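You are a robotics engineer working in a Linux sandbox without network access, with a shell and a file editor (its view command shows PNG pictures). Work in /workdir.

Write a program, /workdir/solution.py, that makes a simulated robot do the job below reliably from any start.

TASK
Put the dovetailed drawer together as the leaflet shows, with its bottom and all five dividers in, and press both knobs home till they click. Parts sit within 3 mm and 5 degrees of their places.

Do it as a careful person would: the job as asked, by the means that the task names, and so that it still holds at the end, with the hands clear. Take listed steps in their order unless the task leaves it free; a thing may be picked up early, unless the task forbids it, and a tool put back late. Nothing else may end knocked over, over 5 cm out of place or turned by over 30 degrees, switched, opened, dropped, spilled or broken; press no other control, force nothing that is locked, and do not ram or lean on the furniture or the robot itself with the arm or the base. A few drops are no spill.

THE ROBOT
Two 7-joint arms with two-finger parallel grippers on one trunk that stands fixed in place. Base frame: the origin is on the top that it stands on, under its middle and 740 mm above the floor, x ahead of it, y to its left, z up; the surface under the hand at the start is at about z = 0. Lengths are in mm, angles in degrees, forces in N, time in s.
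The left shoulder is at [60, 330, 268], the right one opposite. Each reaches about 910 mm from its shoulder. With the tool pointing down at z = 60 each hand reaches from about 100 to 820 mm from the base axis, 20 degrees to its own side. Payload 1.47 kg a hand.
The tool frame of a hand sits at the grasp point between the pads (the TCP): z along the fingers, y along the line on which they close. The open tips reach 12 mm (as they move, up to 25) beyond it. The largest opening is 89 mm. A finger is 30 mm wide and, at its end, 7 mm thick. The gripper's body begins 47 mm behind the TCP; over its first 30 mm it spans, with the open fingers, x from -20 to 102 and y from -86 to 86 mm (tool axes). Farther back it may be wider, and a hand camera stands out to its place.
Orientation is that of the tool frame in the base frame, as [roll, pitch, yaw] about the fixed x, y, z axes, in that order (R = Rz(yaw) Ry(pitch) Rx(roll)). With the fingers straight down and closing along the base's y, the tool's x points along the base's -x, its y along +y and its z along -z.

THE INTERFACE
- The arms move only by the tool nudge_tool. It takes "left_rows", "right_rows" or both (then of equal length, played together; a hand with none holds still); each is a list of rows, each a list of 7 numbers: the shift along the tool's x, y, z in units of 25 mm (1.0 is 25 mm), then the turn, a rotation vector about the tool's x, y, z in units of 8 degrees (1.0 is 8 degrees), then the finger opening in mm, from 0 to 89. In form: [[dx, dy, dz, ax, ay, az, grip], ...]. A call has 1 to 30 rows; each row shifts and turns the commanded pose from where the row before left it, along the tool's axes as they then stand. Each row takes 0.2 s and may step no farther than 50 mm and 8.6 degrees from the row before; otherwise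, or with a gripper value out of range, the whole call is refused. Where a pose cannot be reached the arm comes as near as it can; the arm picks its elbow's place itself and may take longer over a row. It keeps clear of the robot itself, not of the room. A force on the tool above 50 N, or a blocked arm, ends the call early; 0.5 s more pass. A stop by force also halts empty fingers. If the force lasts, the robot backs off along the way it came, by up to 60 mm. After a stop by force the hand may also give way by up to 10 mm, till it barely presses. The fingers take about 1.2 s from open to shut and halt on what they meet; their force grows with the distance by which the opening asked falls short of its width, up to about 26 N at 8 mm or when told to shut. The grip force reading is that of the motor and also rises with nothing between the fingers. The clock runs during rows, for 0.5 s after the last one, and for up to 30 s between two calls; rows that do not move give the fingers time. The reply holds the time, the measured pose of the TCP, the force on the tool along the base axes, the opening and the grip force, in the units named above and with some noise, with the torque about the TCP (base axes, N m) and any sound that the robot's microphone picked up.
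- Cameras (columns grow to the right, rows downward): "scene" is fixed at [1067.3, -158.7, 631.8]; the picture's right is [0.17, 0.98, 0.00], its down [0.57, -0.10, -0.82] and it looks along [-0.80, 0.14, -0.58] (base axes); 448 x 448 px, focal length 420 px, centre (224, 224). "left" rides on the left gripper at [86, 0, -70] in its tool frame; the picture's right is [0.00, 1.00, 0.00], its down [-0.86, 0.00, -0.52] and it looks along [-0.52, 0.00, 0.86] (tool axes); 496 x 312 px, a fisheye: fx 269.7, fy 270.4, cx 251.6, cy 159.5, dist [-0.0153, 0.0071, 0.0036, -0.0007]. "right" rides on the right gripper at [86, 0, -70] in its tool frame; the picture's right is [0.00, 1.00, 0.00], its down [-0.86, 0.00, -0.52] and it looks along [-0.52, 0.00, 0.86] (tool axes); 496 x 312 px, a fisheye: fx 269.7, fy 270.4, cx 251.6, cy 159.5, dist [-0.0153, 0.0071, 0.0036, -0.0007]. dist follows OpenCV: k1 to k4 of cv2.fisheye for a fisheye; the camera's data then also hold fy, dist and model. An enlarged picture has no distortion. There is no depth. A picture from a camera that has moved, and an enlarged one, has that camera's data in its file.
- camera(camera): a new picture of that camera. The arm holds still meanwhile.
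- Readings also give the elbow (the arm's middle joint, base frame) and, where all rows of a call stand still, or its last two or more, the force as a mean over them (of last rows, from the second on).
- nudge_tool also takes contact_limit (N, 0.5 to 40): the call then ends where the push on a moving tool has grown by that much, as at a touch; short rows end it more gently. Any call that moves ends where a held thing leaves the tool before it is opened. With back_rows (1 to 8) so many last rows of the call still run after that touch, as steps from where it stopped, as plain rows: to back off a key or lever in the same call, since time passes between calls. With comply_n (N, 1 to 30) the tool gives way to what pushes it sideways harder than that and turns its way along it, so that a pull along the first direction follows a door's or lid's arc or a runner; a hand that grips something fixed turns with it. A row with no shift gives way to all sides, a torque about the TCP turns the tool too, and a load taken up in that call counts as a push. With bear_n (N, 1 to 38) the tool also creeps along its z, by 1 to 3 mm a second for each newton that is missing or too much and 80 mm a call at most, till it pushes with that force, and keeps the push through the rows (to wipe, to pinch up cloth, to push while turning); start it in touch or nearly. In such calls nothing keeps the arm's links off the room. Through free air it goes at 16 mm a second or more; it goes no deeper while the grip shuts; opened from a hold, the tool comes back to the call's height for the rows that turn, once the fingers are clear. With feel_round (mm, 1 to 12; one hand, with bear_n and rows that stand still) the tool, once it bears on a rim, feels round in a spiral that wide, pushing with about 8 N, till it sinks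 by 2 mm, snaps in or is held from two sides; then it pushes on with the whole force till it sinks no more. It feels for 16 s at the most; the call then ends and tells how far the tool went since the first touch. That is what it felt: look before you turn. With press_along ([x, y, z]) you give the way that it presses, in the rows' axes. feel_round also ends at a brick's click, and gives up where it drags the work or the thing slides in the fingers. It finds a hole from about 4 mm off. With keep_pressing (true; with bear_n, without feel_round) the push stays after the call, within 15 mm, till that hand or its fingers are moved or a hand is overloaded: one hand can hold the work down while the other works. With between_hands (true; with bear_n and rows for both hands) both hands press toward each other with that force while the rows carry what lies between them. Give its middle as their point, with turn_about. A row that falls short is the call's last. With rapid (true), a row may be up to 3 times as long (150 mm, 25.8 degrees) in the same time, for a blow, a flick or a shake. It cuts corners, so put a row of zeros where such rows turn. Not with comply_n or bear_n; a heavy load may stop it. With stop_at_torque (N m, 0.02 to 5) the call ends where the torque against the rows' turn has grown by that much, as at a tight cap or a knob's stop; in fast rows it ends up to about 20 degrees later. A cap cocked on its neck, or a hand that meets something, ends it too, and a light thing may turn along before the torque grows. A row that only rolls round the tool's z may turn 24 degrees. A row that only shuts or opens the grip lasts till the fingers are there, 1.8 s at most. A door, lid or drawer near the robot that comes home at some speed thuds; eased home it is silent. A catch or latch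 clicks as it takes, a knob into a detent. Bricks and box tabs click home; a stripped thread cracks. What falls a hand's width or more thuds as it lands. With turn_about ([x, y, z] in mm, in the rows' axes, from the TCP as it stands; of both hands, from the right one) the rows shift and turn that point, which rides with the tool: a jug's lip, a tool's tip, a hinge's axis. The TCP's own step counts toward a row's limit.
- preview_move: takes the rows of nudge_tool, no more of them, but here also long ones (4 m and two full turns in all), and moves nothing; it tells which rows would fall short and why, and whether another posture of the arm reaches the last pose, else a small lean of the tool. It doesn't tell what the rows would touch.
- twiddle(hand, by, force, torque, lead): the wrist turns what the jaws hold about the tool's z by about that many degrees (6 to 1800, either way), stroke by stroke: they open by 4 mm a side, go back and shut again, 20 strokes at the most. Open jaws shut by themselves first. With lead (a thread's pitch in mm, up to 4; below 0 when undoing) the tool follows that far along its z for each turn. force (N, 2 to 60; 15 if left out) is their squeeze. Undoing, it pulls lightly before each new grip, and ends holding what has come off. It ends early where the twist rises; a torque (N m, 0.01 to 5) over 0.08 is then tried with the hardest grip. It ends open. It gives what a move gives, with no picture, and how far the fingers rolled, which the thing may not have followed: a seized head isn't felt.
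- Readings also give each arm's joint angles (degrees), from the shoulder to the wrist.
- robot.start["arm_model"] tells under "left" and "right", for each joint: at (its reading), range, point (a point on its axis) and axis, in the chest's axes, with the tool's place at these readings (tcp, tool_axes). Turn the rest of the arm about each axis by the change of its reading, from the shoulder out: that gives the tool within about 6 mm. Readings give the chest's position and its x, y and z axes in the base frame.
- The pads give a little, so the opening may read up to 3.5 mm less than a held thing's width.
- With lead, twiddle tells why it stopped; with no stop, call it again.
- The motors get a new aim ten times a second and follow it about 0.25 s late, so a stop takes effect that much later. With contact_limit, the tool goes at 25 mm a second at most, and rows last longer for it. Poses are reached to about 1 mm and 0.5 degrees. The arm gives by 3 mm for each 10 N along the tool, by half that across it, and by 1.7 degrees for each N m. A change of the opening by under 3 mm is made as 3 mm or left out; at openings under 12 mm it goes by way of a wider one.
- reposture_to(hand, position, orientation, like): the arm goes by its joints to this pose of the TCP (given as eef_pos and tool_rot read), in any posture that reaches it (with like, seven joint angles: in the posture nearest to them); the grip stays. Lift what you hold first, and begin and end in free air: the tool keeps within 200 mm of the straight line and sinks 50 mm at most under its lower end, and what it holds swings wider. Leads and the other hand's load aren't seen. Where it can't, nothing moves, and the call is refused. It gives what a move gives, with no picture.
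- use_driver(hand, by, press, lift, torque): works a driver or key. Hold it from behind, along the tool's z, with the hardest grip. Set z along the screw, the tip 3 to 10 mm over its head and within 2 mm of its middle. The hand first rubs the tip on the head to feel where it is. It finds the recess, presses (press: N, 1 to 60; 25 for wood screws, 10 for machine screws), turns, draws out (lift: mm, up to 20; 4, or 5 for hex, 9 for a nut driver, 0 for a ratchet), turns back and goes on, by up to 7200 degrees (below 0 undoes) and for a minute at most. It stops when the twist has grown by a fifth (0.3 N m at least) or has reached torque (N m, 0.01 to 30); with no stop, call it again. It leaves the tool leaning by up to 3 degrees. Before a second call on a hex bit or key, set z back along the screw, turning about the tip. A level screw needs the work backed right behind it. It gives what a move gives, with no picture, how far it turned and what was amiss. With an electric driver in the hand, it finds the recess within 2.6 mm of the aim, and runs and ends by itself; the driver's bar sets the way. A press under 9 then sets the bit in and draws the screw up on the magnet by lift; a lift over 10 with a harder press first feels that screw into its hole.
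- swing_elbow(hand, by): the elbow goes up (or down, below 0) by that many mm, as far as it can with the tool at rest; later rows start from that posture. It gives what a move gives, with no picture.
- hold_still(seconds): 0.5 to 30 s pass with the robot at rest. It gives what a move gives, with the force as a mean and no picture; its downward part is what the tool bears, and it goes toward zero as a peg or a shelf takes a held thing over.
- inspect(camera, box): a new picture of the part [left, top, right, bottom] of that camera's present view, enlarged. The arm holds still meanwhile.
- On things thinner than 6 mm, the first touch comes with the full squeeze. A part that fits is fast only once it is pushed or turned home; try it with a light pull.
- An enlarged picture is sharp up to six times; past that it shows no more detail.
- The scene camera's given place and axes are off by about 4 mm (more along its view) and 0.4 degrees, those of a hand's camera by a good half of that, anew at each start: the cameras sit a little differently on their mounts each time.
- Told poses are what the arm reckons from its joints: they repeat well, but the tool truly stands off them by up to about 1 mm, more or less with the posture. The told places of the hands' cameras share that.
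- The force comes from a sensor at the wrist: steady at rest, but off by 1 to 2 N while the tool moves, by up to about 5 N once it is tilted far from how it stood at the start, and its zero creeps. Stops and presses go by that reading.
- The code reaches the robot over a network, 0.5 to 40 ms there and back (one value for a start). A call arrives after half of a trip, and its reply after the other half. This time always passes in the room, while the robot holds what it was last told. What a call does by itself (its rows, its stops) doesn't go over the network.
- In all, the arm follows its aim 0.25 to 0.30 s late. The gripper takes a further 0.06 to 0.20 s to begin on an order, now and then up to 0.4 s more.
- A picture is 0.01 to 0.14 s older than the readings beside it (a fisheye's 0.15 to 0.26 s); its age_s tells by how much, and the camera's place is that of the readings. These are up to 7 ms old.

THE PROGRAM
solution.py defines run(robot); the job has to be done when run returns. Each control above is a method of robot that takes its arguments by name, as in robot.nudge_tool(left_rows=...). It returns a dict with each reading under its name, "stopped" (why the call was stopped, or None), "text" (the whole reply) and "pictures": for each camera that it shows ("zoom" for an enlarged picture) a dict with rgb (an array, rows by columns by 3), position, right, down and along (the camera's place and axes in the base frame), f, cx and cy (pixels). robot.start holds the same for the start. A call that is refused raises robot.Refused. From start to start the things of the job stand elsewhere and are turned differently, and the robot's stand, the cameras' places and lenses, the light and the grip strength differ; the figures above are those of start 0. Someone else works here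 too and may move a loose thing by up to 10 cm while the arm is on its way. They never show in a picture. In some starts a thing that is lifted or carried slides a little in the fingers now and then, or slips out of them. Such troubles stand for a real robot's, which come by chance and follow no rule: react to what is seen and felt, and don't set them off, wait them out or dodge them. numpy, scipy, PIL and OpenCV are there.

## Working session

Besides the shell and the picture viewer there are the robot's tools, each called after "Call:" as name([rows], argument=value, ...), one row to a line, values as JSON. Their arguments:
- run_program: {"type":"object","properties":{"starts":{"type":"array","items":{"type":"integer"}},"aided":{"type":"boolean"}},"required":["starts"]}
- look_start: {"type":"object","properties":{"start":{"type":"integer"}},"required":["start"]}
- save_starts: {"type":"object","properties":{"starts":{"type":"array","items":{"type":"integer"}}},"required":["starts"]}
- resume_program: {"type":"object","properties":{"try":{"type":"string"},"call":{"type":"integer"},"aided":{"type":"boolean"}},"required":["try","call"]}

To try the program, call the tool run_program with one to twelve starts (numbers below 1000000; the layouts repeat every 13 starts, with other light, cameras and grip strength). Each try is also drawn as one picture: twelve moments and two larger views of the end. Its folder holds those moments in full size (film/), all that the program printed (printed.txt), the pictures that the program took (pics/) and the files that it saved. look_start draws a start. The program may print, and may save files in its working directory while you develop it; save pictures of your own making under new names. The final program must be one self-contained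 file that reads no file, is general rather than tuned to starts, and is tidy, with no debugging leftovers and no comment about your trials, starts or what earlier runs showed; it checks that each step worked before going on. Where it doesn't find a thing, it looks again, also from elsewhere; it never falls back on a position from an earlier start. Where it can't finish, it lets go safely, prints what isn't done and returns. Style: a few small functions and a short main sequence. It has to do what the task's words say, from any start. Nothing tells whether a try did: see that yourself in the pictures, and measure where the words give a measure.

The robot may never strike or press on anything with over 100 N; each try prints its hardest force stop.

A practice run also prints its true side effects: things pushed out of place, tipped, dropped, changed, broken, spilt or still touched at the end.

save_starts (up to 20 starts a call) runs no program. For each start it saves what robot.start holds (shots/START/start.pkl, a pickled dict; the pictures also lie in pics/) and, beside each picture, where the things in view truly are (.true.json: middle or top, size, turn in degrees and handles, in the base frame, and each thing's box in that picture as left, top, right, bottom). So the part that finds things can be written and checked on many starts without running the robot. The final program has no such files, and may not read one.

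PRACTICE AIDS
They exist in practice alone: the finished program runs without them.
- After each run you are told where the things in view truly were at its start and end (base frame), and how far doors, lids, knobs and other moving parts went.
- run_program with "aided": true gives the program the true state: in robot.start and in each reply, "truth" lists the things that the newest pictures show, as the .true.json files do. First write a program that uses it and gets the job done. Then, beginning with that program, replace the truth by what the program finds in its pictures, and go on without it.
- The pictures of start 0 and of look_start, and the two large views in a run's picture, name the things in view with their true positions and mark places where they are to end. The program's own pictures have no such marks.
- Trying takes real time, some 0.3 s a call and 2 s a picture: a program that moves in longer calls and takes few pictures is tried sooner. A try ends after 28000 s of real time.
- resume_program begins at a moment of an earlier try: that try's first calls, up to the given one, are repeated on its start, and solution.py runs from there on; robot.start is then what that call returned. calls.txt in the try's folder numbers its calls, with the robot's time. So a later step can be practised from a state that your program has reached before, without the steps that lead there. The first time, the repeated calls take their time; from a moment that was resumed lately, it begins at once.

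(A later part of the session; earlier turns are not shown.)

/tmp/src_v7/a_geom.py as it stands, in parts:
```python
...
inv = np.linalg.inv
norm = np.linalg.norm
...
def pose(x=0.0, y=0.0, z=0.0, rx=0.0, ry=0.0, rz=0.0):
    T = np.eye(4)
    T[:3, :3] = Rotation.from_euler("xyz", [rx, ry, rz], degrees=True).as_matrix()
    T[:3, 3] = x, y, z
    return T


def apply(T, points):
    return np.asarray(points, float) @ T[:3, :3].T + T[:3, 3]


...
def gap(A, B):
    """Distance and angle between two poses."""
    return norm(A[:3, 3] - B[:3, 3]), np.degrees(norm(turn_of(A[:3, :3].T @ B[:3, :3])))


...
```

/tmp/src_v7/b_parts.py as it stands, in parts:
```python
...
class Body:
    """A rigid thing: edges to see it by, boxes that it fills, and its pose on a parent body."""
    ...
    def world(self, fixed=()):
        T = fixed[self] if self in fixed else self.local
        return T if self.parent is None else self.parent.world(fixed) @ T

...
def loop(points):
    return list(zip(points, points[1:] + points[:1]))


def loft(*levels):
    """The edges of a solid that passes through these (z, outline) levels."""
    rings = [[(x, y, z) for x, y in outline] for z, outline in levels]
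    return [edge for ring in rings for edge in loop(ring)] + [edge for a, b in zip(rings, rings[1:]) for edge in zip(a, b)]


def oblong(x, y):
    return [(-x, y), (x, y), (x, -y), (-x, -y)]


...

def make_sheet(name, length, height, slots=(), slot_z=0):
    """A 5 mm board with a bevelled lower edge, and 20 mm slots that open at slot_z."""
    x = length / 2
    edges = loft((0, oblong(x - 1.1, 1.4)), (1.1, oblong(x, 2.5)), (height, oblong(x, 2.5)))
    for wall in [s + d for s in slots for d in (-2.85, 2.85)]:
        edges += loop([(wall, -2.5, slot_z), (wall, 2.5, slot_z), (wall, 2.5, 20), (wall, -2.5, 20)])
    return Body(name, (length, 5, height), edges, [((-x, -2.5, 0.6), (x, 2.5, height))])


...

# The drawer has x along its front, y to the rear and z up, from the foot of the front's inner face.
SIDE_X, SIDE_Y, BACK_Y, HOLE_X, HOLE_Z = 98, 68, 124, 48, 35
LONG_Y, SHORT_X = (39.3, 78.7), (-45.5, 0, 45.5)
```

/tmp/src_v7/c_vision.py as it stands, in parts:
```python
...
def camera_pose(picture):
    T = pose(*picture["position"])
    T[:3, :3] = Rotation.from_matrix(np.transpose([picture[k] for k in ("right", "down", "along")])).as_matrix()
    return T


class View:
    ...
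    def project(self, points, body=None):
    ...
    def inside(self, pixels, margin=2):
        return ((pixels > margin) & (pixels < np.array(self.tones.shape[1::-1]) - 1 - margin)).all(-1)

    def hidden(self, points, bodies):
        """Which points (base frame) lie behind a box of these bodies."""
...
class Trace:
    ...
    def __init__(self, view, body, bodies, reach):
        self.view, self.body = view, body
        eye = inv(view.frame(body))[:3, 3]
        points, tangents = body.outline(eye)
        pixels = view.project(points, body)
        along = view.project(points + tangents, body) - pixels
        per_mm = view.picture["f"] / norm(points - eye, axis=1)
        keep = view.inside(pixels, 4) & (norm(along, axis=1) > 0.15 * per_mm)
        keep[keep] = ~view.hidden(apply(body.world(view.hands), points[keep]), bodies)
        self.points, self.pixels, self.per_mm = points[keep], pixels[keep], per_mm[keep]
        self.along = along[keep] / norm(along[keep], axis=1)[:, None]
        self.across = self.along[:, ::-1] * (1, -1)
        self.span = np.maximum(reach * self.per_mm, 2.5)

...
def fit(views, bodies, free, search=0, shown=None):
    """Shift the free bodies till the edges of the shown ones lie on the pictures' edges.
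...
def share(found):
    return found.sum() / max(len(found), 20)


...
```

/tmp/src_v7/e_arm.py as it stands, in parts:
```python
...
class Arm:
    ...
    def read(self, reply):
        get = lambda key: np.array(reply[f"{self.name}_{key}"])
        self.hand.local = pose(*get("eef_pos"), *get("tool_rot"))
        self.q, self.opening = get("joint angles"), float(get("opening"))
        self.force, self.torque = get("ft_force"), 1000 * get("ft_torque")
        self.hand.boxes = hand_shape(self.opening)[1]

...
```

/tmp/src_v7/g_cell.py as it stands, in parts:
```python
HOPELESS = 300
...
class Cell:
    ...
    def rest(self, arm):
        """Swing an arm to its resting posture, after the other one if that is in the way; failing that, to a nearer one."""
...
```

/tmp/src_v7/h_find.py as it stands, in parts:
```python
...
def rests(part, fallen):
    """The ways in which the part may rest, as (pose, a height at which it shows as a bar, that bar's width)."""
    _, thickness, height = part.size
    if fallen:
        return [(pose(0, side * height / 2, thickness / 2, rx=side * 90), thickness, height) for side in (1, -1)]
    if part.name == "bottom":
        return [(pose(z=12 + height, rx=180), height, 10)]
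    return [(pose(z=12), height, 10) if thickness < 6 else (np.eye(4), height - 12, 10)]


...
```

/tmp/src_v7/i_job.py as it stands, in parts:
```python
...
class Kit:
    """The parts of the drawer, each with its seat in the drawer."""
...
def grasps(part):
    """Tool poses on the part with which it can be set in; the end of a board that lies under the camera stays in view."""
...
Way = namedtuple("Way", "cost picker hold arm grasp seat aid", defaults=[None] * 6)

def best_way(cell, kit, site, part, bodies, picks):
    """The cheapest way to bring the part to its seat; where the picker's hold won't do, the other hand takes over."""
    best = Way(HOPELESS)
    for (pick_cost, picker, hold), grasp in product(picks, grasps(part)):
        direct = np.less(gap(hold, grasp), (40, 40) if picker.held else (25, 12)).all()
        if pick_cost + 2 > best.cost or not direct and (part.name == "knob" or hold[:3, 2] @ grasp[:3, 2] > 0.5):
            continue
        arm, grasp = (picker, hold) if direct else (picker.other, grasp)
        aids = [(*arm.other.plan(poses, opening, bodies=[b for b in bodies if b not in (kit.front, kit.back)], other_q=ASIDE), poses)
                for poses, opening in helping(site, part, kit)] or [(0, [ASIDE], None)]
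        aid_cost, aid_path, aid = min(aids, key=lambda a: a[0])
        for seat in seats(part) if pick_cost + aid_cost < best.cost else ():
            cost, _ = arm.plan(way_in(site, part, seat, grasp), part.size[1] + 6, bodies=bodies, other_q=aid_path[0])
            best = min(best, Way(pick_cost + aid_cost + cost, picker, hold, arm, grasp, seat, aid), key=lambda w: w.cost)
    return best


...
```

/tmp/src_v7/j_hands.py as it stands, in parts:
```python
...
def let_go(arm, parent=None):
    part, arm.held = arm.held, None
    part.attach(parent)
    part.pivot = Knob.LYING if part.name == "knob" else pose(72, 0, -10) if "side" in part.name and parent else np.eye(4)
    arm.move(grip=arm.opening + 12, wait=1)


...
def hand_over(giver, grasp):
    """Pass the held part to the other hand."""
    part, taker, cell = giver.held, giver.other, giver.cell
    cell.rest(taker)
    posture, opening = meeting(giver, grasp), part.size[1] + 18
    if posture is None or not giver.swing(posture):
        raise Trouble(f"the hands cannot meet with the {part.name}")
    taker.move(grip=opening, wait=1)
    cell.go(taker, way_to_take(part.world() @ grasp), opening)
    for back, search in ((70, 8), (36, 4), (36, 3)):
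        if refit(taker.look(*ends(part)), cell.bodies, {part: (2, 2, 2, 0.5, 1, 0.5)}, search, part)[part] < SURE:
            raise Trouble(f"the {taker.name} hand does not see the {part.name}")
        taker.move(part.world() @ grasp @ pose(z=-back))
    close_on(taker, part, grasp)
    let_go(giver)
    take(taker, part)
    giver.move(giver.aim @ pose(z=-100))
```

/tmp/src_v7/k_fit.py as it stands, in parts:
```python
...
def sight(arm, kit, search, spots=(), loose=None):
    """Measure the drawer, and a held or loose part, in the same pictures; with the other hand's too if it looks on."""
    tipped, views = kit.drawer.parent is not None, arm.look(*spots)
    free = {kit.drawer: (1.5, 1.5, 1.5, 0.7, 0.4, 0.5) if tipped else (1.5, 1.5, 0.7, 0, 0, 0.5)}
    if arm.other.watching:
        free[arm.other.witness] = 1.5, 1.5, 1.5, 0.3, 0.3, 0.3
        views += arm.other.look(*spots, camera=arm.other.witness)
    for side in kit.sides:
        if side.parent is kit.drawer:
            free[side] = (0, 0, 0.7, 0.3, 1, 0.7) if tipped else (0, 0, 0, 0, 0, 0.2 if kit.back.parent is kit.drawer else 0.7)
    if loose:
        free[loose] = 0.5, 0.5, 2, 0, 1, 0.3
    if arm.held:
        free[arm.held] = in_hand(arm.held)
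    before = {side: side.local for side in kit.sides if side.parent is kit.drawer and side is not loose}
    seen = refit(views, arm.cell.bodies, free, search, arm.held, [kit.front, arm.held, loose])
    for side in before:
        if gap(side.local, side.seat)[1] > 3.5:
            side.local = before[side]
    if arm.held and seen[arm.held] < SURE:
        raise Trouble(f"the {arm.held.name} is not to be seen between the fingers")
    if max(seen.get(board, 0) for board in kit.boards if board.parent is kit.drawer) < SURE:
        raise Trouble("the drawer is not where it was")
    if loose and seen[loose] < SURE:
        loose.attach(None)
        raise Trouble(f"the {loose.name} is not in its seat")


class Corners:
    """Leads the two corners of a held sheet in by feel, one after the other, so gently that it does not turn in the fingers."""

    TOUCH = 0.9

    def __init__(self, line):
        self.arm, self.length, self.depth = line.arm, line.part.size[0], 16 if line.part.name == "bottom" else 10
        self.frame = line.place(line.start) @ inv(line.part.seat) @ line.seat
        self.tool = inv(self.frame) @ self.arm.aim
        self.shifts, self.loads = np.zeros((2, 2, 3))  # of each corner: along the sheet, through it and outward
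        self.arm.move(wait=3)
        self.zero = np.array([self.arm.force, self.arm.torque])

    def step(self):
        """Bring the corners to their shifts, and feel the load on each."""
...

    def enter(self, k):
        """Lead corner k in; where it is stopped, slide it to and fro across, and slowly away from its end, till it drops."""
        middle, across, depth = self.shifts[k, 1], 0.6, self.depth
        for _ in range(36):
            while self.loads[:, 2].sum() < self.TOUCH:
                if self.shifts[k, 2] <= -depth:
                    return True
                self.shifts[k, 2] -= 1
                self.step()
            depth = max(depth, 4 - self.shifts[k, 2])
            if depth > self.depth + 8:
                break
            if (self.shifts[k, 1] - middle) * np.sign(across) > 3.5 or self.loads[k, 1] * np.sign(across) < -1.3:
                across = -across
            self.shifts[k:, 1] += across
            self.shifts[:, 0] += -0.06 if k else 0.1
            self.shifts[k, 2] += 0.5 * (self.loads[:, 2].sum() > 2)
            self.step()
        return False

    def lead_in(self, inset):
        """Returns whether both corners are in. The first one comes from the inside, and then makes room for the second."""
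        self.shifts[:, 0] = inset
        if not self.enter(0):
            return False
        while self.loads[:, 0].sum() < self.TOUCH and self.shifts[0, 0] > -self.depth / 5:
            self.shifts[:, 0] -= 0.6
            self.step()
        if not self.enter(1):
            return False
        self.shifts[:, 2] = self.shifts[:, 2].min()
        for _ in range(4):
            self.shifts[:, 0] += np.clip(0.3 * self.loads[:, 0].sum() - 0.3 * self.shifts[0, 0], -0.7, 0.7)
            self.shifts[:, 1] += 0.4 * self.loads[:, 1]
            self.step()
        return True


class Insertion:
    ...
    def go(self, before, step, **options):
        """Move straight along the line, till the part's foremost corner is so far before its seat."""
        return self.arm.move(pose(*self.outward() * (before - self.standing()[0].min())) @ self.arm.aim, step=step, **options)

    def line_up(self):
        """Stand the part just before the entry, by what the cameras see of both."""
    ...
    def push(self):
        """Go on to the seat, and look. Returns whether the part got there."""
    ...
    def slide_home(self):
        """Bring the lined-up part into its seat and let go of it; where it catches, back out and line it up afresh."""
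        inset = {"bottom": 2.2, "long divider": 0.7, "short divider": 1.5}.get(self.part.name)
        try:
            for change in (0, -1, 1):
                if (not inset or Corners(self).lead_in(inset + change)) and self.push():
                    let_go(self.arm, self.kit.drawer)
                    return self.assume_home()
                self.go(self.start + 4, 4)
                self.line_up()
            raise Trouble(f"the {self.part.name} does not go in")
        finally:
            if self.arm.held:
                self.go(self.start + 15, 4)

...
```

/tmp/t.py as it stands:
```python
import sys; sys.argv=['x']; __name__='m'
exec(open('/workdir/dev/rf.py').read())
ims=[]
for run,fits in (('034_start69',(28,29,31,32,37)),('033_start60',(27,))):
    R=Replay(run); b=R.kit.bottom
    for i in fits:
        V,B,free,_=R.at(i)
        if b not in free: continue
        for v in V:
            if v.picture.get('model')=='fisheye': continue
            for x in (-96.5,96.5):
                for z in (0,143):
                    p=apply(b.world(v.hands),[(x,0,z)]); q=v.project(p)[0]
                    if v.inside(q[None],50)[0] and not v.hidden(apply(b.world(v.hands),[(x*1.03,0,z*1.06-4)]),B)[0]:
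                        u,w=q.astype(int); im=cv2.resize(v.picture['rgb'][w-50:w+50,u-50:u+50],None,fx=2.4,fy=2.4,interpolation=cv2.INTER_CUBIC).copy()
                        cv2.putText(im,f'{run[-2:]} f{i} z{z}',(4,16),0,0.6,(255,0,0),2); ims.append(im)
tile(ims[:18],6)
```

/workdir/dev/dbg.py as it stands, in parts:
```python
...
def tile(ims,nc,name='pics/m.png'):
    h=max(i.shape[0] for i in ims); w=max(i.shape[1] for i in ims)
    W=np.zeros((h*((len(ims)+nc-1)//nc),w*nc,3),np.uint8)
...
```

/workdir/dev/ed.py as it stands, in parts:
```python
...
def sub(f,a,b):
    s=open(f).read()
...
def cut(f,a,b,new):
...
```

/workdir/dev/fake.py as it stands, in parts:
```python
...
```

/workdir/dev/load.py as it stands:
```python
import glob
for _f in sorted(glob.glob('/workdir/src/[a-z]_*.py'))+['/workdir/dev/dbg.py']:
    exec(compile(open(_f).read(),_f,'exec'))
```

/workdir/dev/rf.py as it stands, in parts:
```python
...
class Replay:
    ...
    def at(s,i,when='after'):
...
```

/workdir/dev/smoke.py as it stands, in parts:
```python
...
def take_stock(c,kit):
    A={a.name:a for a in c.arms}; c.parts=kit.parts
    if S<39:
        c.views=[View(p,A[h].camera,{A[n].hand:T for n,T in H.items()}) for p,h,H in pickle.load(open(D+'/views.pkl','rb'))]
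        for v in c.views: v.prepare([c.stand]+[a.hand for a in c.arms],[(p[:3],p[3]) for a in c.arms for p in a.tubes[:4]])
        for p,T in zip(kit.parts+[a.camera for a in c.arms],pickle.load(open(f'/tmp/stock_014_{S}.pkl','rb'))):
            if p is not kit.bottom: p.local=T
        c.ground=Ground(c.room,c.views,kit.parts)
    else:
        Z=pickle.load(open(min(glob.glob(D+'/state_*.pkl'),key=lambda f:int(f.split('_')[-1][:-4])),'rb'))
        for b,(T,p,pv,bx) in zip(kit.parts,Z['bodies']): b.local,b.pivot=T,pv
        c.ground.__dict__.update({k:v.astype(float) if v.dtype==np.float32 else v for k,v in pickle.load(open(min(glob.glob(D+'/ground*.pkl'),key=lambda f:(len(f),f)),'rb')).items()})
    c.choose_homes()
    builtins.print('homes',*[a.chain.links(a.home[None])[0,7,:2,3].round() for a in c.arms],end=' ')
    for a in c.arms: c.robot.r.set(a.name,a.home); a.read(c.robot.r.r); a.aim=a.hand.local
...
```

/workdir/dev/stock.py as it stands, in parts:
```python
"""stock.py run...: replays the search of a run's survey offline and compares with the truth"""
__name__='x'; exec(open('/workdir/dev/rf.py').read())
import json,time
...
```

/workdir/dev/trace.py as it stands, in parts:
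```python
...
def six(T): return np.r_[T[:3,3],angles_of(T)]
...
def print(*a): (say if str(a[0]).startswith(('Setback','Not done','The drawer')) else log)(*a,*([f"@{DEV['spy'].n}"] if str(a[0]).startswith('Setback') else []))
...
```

View /workdir/pics/m.png

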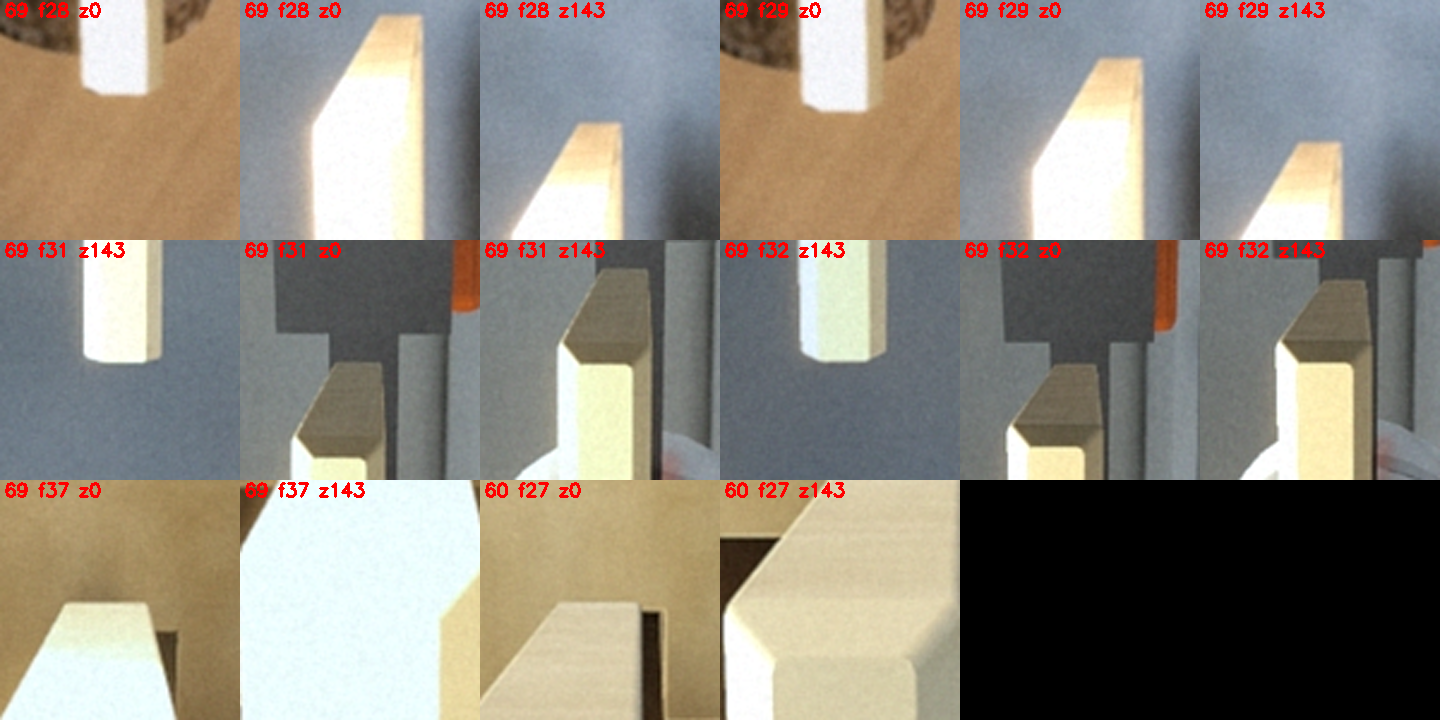

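```bash
cd /workdir; cat > /tmp/t2.py <<'EOF'
import sys; sys.argv=['x']; __name__='m'
exec(open('/workdir/dev/rf.py').read())
ims=[]
R=Replay('034_start69')
for b in (R.kit.dividers[0],R.kit.dividers[2],R.kit.back):
    n=0
    for i,f in enumerate(R.F):
        if R.B.index(b) not in f['free'] or n>=6: continue
        V,B,free,_=R.at(i)
        if b.parent is R.kit.rack: continue
        for v in V:
            if v.picture.get('model')=='fisheye': continue
            for x in (-b.size[0]/2,b.size[0]/2):
                for z in (0,b.size[2]):
                    p=apply(b.world(v.hands),[(x,0,z)]); q=v.project(p)[0]
                    if n<6 and v.inside(q[None],50)[0] and (z or v.camera is not V[0].camera) and not v.hidden(apply(b.world(v.hands),[(x*1.03,0,z*1.06-1)]),B)[0]:
                        u,w=q.astype(int); im=cv2.resize(v.picture['rgb'][w-50:w+50,u-50:u+50],None,fx=2.4,fy=2.4,interpolation=cv2.INTER_CUBIC).copy()
                        cv2.putText(im,f'{b.name[:5]} f{i} z{z}',(4,16),0,0.6,(255,0,0),2); ims.append(im); n+=1
tile(ims[:18],6)
EOF
python3 /tmp/t2.py
```

```text
(no output)
```

View /workdir/pics/m.png

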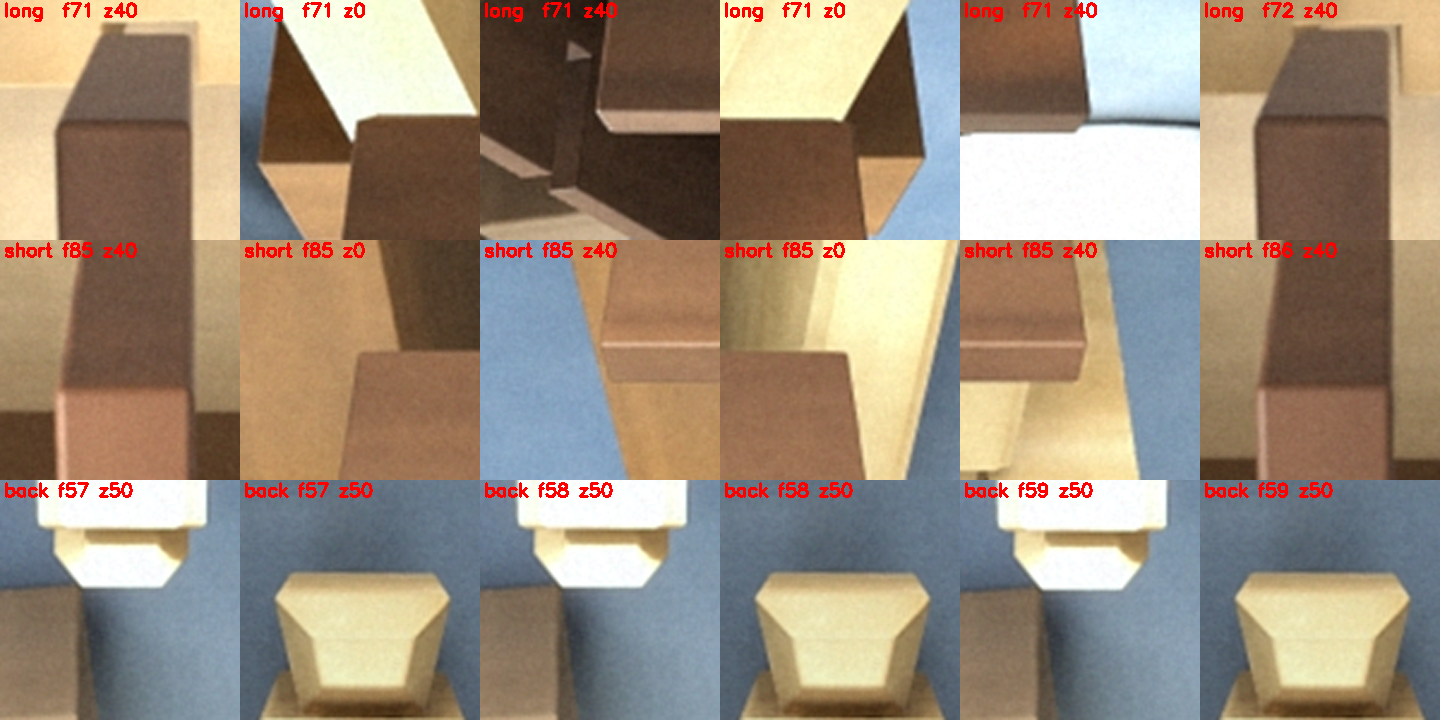

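```bash
cd /workdir; cat > /tmp/e.py <<'EOF'
exec(open('/workdir/dev/ed.py').read())
f='/workdir/src/b_parts.py'
cut(f,'def make_sheet(','# The drawer has x along','''def make_sheet(name, length, height, bevels, slots=(), slot_z=0):
    """A 5 mm board with bevels at its lower and upper edge, and 20 mm slots that open at slot_z."""
    x, (low, high) = length / 2, bevels
    levels = {0: low, low: 0, height - high: 0, height: high}
    edges = loft(*[(z, oblong(x - inset, 2.5 - inset)) for z, inset in levels.items()])
    for wall in [s + d for s in slots for d in (-2.85, 2.85)]:
        edges += loop([(wall, -2.5, slot_z), (wall, 2.5, slot_z), (wall, 2.5, 20), (wall, -2.5, 20)])
    return Body(name, (length, 5, height), edges, [((-x, -2.5, low / 2), (x, 2.5, height - high / 2))])


def make_rack():
    """The rack, with y toward its far end, and the sheets that stand in it: the bottom, then the dividers."""
    rack = Body("rack", (92, 216, 26), boxes=[((-46, -108, 0), (46, 108, 26))])
    sheets = [make_sheet("bottom", 193, 143, (1.1, 1.1))]
    sheets += [make_sheet("long divider", 188, 40, (1.1, 0), SHORT_X, 40) for _ in LONG_Y]
    sheets += [make_sheet("short divider", 117, 40, (1.1, 0), np.subtract(LONG_Y, np.mean(LONG_Y)), 0) for _ in SHORT_X]
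    for k, sheet in enumerate(sheets):
        sheet.parent, sheet.local = rack, pose(0, 90 - 36 * k, 12)
    return rack, sheets


''')
sub('/workdir/src/h_find.py','''    if part.name == "bottom":
        return [(pose(z=12 + height, rx=180), height, 10)]
''','')
EOF
python3 /tmp/e.py; sed -i "s/for thr in ('0.15','0.03'):/for thr,rx in (('0.03',0.3),('0.03',0.7)):/; s/        for _ in range(2): r=fit(V,B,free,0)/        free[b]=(2,1,2,rx,1,0.3); b.boxes=Kit().bottom.boxes\n        for _ in range(2): r=fit(V,B,free,0)/; s/for z in (1.1,143)/for z in (1.1,141.9)/" /tmp/t.py; python3 /tmp/t.py
```

```text
(no output)
```

View /workdir/pics/m.png

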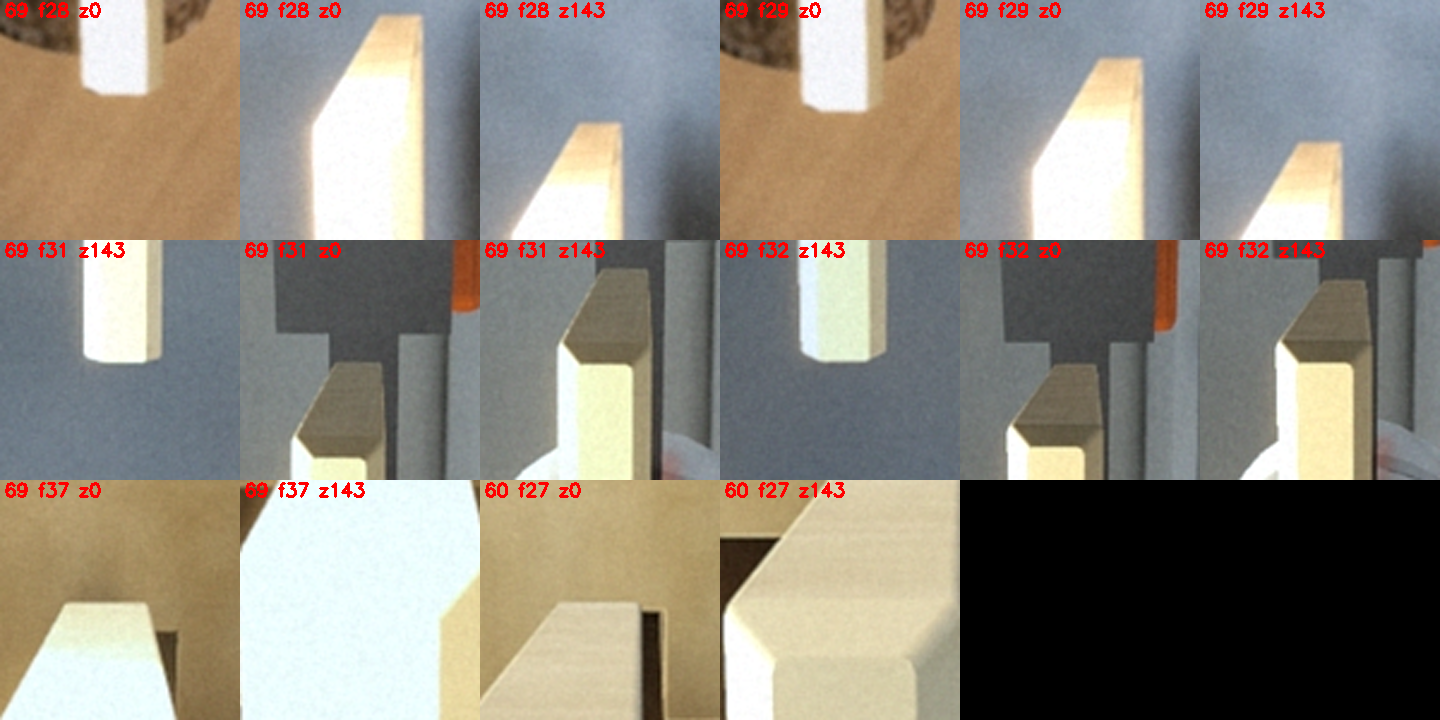

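```bash
cd /workdir; cat > dev/corner.py <<'EOF'
"""corner.py runs...: the bottom's leading corner and the groove at the last line-up, model against picture"""
import sys; RUNS=sys.argv[1:]; __name__='m'
exec(open('/workdir/dev/rf.py').read())
np.set_printoptions(precision=1,suppress=True)
src=open('/workdir/src/c_vision.py').read()
rows=[]
for run in RUNS:
    R=Replay(run); k=R.kit; b=k.bottom; ib=R.B.index(b); best=None
    for i,f in enumerate(R.F):
        if ib in f['free'] and R.B.index(k.drawer) in f['free'] and not f['search']: best=i
        elif best is not None and f['search']: break
    if best is None: continue
    ims=[]
    for thr,rx in (('0.03',0.3),('0.03',0.7)):
        exec(src.replace('0.15 * per_mm)\n        keep[keep]',thr+' * per_mm)\n        keep[keep]'))
        V,B,free,_=R.at(best,'before'); free[b]=(2,1,2,rx,1,0.3); b.boxes=Kit().bottom.boxes
        for _ in range(2): r=fit(V,B,free,0)
        out=[]
        for s in k.sides:
            F=s.world()@inv(s.seat); c=apply(inv(F)@b.world(),[(-96.5,0,0),(96.5,0,0)]); out.append(c[np.argmin(c[:,0]*np.sign(-s.seat[0,3]))])
        print(run[-11:],best,thr,*out,round(share(r[b]),2),six(b.local))
        cs=apply(b.world(),[(-96.5,0,0),(96.5,0,0)]); c=cs[np.argmin(norm(cs-V[0].picture['position'],axis=1))]
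        v=min(V[1:3],key=lambda v:norm(v.project([c])[0]-248))
        im=cv2.resize(v.picture['rgb'],None,fx=2,fy=2,interpolation=cv2.INTER_CUBIC); s=min(k.sides,key=lambda s:norm(s.world()[:3,3]-c)); y=7*(-1 if s is k.sides[0] else 1)
        for body,pts,col in ((s,[(76,y,7.1),(76,y/7,7.1),(76,y/7,12.8),(76,y,12.8),(76,y,0),(76,-y,0)],(255,0,0)),(b,[(x,y,z) for x in(-96.5,96.5) for y in(-2.5,2.5) for z in (1.1,141.9)],(0,0,255))):
            for p in v.project(apply(body.world(V[0].hands),pts)): cv2.circle(im,tuple(int(x) for x in (p*2+0.5).round()),3,col,-1)
        x,y=np.clip((v.project([c])[0]*2).astype(int),(100,60),(890,730)); ims.append(im[y-60:y+260,x-100:x+100])
    rows.append(np.vstack(ims))
Image.fromarray(np.hstack(rows)).save('/workdir/pics/m.png')
EOF
python3 dev/corner.py 029_start45 029_start47 029_start49 029_start50 029_start53 033_start60 034_start69
```

```text
029_start45 49 0.03 [-94.4 144.6  11.9] [ 99.5 146.6  11.5] 0.84 [ -21.4    0.3  151.   179.9    0.8 -179.7]
029_start45 49 0.03 [-94.5 144.4  11.9] [ 99.5 146.6  11.5] 0.85 [ -21.4    0.3  150.9  179.9    0.8 -179.7]
029_start47 29 0.03 [-97.3 149.3   9.3] [ 96.6 148.3  10.2] 0.89 [ -20.1   -1.6  145.   179.9   -0.2 -180. ]
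029_start47 29 0.03 [-97.2 149.3   9.3] [ 96.7 148.3  10.2] 0.89 [ -20.1   -1.6  144.9  179.9   -0.2 -180. ]
029_start49 45 0.03 [-96.8 146.4  10.7] [ 97.  148.9  10.7] 0.92 [-19.7  -1.1 146.7 179.9   0.  180. ]
029_start49 45 0.03 [-96.5 146.3  10.7] [ 97.4 149.1  10.6] 0.93 [-20.   -1.1 146.6 179.9   0.2 180. ]
029_start50 31 0.03 [-96.7 148.2   9.4] [ 97.5 148.6   9.1] 0.91 [ -19.9    1.   146.8 -179.7    0.3 -180. ]
029_start50 31 0.03 [-96.7 148.1   9.4] [ 97.5 148.6   9.1] 0.91 [ -19.9    1.   146.7 -179.7    0.3 -180. ]
029_start53 43 0.03 [-97.8 148.5  10. ] [ 95.3 148.3  10. ] 0.93 [ -20.5   -0.1  144.3 -179.9    0.5 -179.8]
029_start53 43 0.03 [-97.8 148.5  10. ] [ 95.3 148.3  10. ] 0.93 [ -20.5   -0.1  144.3 -179.9    0.5 -179.8]
033_start60 27 0.03 [-96.7 150.7  10.4] [ 96.6 150.6  10.8] 0.88 [ -21.     1.2  144.7 -179.7    0.3  179.9]
033_start60 27 0.03 [-96.7 150.7  10.4] [ 96.6 150.6  10.8] 0.89 [ -21.     1.2  144.8 -179.7    0.3  179.9]
034_start69 37 0.03 [-97.7 148.9  10.8] [ 96.9 150.4   9.7] 0.93 [-20.8   1.4 143.2 179.9  -0.2  -0.1]
034_start69 37 0.03 [-97.7 148.9  10.8] [ 96.8 150.4   9.7] 0.93 [-20.8   1.4 143.3 179.9  -0.2  -0.1]
```

View /workdir/pics/m.png

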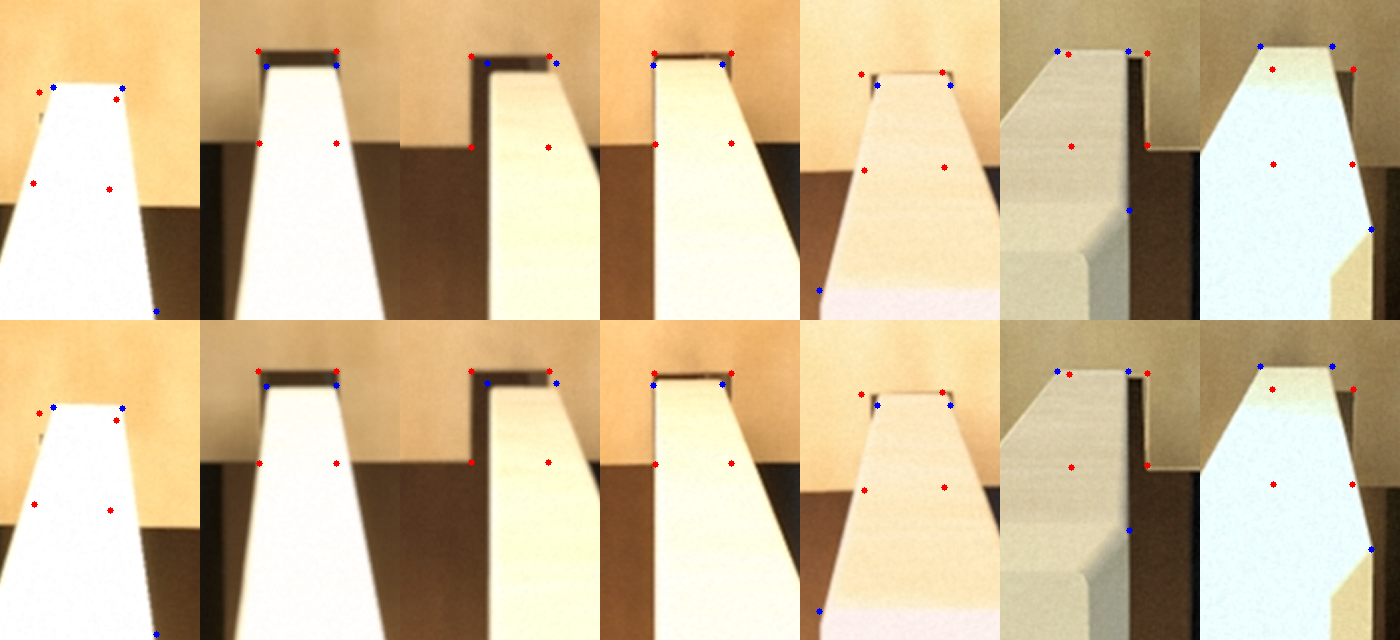

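```bash
cd /workdir; cat > /tmp/e.py <<'EOF'
exec(open('/workdir/dev/ed.py').read())
sub('/workdir/src/c_vision.py','> 0.15 * per_mm)\n        keep[keep]','> 0.03 * per_mm)\n        keep[keep]')
f='/workdir/src/i_job.py'
cut(f,'def best_way(','        aids = [','''def best_way(cell, kit, site, part, bodies, picks):
    """The cheapest way to bring the part to its seat, with the picker's own hold or passed to the other hand."""
    best = Way(HOPELESS)
    for passed, (pick_cost, picker, hold), grasp in product((False, True), picks, grasps(part)):
        if passed:
            suits = part.name == "bottom" or part.name != "knob" and hold[:3, 2] @ grasp[:3, 2] < 0.5
        else:
            suits = np.less(gap(hold, grasp), (40, 40) if picker.held else (25, 12)).all()
        arm, grasp, pick_cost = (picker.other, grasp, pick_cost + 8) if passed else (picker, hold, pick_cost)
        if not suits or pick_cost + 2 > best.cost:
            continue
''')
f='/workdir/src/j_hands.py'
sub(f,'''    cell.rest(taker)
''','''    if (part.local @ grasp)[2, 2] > 0.5:  # the bottom is alike at both edges: count the free one as its top
        part.local, part.pivot = (T @ pose(z=part.size[2], rx=180) for T in (part.local, part.pivot))
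    cell.rest(taker)
''')
f='/workdir/src/k_fit.py'
sub(f,'(0, 0, 0.7, 0.3, 1, 0.7) if tipped','(0, 0, 1.5, 0.3, 1, 0.7) if tipped')
sub(f,'    TOUCH = 0.9\n','''    TOUCH = 0.9
    TRIES = (0, 0), (0, 1.3), (0, -1.3), (1.2, 0), (0.6, 2.6), (0.6, -2.6), (1.8, 1.3), (1.8, -1.3), (2.6, 0)
''')
cut(f,'    def enter(self, k):','        if not self.enter(1):','''    def enter(self, k):
        """Lead corner k in; where it is stopped, lift it off and try a little to one side, or away from its end."""
        start, depth = self.shifts[k, :2].copy(), self.depth
        for inward, across in self.TRIES:
            self.shifts[:, 0], self.shifts[k:, 1] = start[0] + inward * (-1) ** k, start[1] + across
            self.step()
            while self.loads[:, 2].sum() < self.TOUCH:
                if self.shifts[k, 2] <= -depth:
                    return True
                self.shifts[k, 2] -= 1
                self.step()
            depth = max(depth, 4 - self.shifts[k, 2])
            if depth > self.depth + 8:
                break
            self.shifts[k, 2] += 2.5
            self.step()
        return False

    def lead_in(self, inset):
        """Returns whether both corners are in. The first one comes from the inside, and then makes room for the second."""
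        self.shifts[:, 0] = inset
        if not self.enter(0):
            return False
        for shift in np.linspace(self.shifts[0, 0], -inset - 0.4, 6)[1:]:
            if self.loads[:, 0].sum() < self.TOUCH:
                self.shifts[:, 0] = shift
                self.step()
''')
cut(f,'        inset = {"bottom": 2.2','                    let_go(self.arm','''        spread = norm(np.subtract(*[apply(side.world(), (76, 0, 10)) for side in self.kit.sides])) - 2 * SIDE_X
        inset = {"bottom": 0.6 - spread / 2, "long divider": 0.8, "short divider": 1.5}.get(self.part.name)
        try:
            for tries_left in range(1 if self.part is self.kit.bottom else 3)[::-1]:
                if (inset is None or Corners(self).lead_in(inset)) and self.push():
''')
sub(f,'''                self.go(self.start + 4, 4)
                self.line_up()
''','''                if tries_left:
                    self.go(self.start + 4, 4)
                    self.line_up()
''')
EOF
python3 /tmp/e.py; sed -n '/def slide_home/,/def assume_home/p' src/k_fit.py; sed -i 's/if p is not kit.bottom: p.local=T/if p is not kit.bottom: p.local=T/; s/for b,(T,p,pv,bx) in zip(kit.parts,Z\[.bodies.\]): b.local,b.pivot=T,pv/for b,(T,p,pv,bx) in zip(kit.parts,Z["bodies"]):\n            if b is not kit.bottom: b.local,b.pivot=T,pv/' dev/smoke.py; python3 build.py trace; (python3 dev/smoke.py 60 & python3 dev/smoke.py 65 & wait); (python3 dev/smoke.py 59 & python3 dev/smoke.py 61 & wait);  (python3 dev/smoke.py 57 & python3 dev/smoke.py 58 & wait);  (python3 dev/smoke.py 62 & python3 dev/smoke.py 63 & wait)
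```

```text
    def slide_home(self):
        """Bring the lined-up part into its seat and let go of it; where it catches, back out and line it up afresh."""
        spread = norm(np.subtract(*[apply(side.world(), (76, 0, 10)) for side in self.kit.sides])) - 2 * SIDE_X
        inset = {"bottom": 0.6 - spread / 2, "long divider": 0.8, "short divider": 1.5}.get(self.part.name)
        try:
            for tries_left in range(1 if self.part is self.kit.bottom else 3)[::-1]:
                if (inset is None or Corners(self).lead_in(inset)) and self.push():
                    let_go(self.arm, self.kit.drawer)
                    return self.assume_home()
                if tries_left:
                    self.go(self.start + 4, 4)
                    self.line_up()
            raise Trouble(f"the {self.part.name} does not go in")
        finally:
            if self.arm.held:
                self.go(self.start + 15, 4)

    def assume_home(self):
homes [148. 573.] [ 303. -418.] front:0rr left side:0rr right sid:1ll bottom:3ll back:0ll long divi:11ll long divi:0rr short div:27rr short div:27rr short div:27rr knob:300 knob:1rr knob:5rr knob:4rr The drawer is together, and both knobs are home.
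calls 1043 t 0.0
60 site [360.  76.   0.   0.  -0.   0.] 72s
homes [318. 330.] [ 148. -573.] knob:2ll front:0ll left side:0rr right sid:0ll bottom:1rr back:0ll long divi:0rr long divi:0rr short div:27rr short div:27rr short div:27ll knob:3ll knob:6ll The drawer is together, and both knobs are home.
calls 1023 t 0.0
65 site [ 340. -136.    0.    0.   -0.  180.] 84s
homes [148. 572.] [ 303. -419.] front:0ll left side:1ll right sid:0ll bottom:3rr back:0ll long divi:0rr long divi:0rr short div:27rr short div:27rr short div:92rr knob:3ll knob:300 knob:1ll knob:3ll The drawer is together, and both knobs are home.
calls 1025 t 0.0
59 site [320.  24.   0.   0.  -0. 180.] 73s
homes [148. 573.] [ 148. -573.] front:0ll left side:0ll right sid:0ll bottom:1ll back:0rr long divi:0ll long divi:0ll short div:27rr short div:27rr short div:27rr knob:5rr knob:173rr knob:0rr knob:7rr The drawer is together, and both knobs are home.
calls 1013 t 0.0
61 site [ 336.6 -141.8    0.     0.    -0.    15. ] 90s
homes [148. 573.] [ 303. -418.] front:0ll left side:0rr right sid:1rr bottom:1ll back:0rr long divi:0rr long divi:0rr short div:27rr short div:27rr short div:27rr knob:4rr knob:277rr knob:0rr knob:3rr The drawer is together, and both knobs are home.
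calls 1018 t 0.0
57 site [ 340. -144.    0.    0.   -0.    0.] 79s
homes [148. 573.] [ 303. -418.] front:0ll left side:0ll right sid:2rr bottom:2rr back:0rr long divi:0rr long divi:0rr short div:27rr short div:27rr short div:27rr knob:8ll knob:300 knob:3ll knob:6ll The drawer is together, and both knobs are home.
calls 1025 t 0.0
58 site [ 263.4  -38.2    0.     0.    -0.  -165. ] 95s
homes [148. 573.] [ 303. -418.] front:0ll left side:0ll right sid:2ll bottom:2ll back:3rr long divi:0rr long divi:0rr short div:27rr short div:27rr short div:27rr knob:5rr knob:10rr The drawer is together, and both knobs are home.
calls 980 t 0.0
63 site [ 336.6 -121.8    0.     0.    -0.    15. ] 123s
homes [148. 573.] [ 303. -418.] front:0ll left side:0ll right sid:1rr bottom:11rr back:0rr long divi:0rr long divi:0rr short div:27rr short div:27rr short div:27rr knob:3ll knob:44ll knob:0ll knob:3ll The drawer is together, and both knobs are home.
calls 1015 t 0.0
62 site [380.  24.   0.   0.  -0. 180.] 125s
```

```bash
cd /workdir; rm -rf /tmp/src_v7; cp -r src /tmp/src_v7
```

```text
(no output)
```

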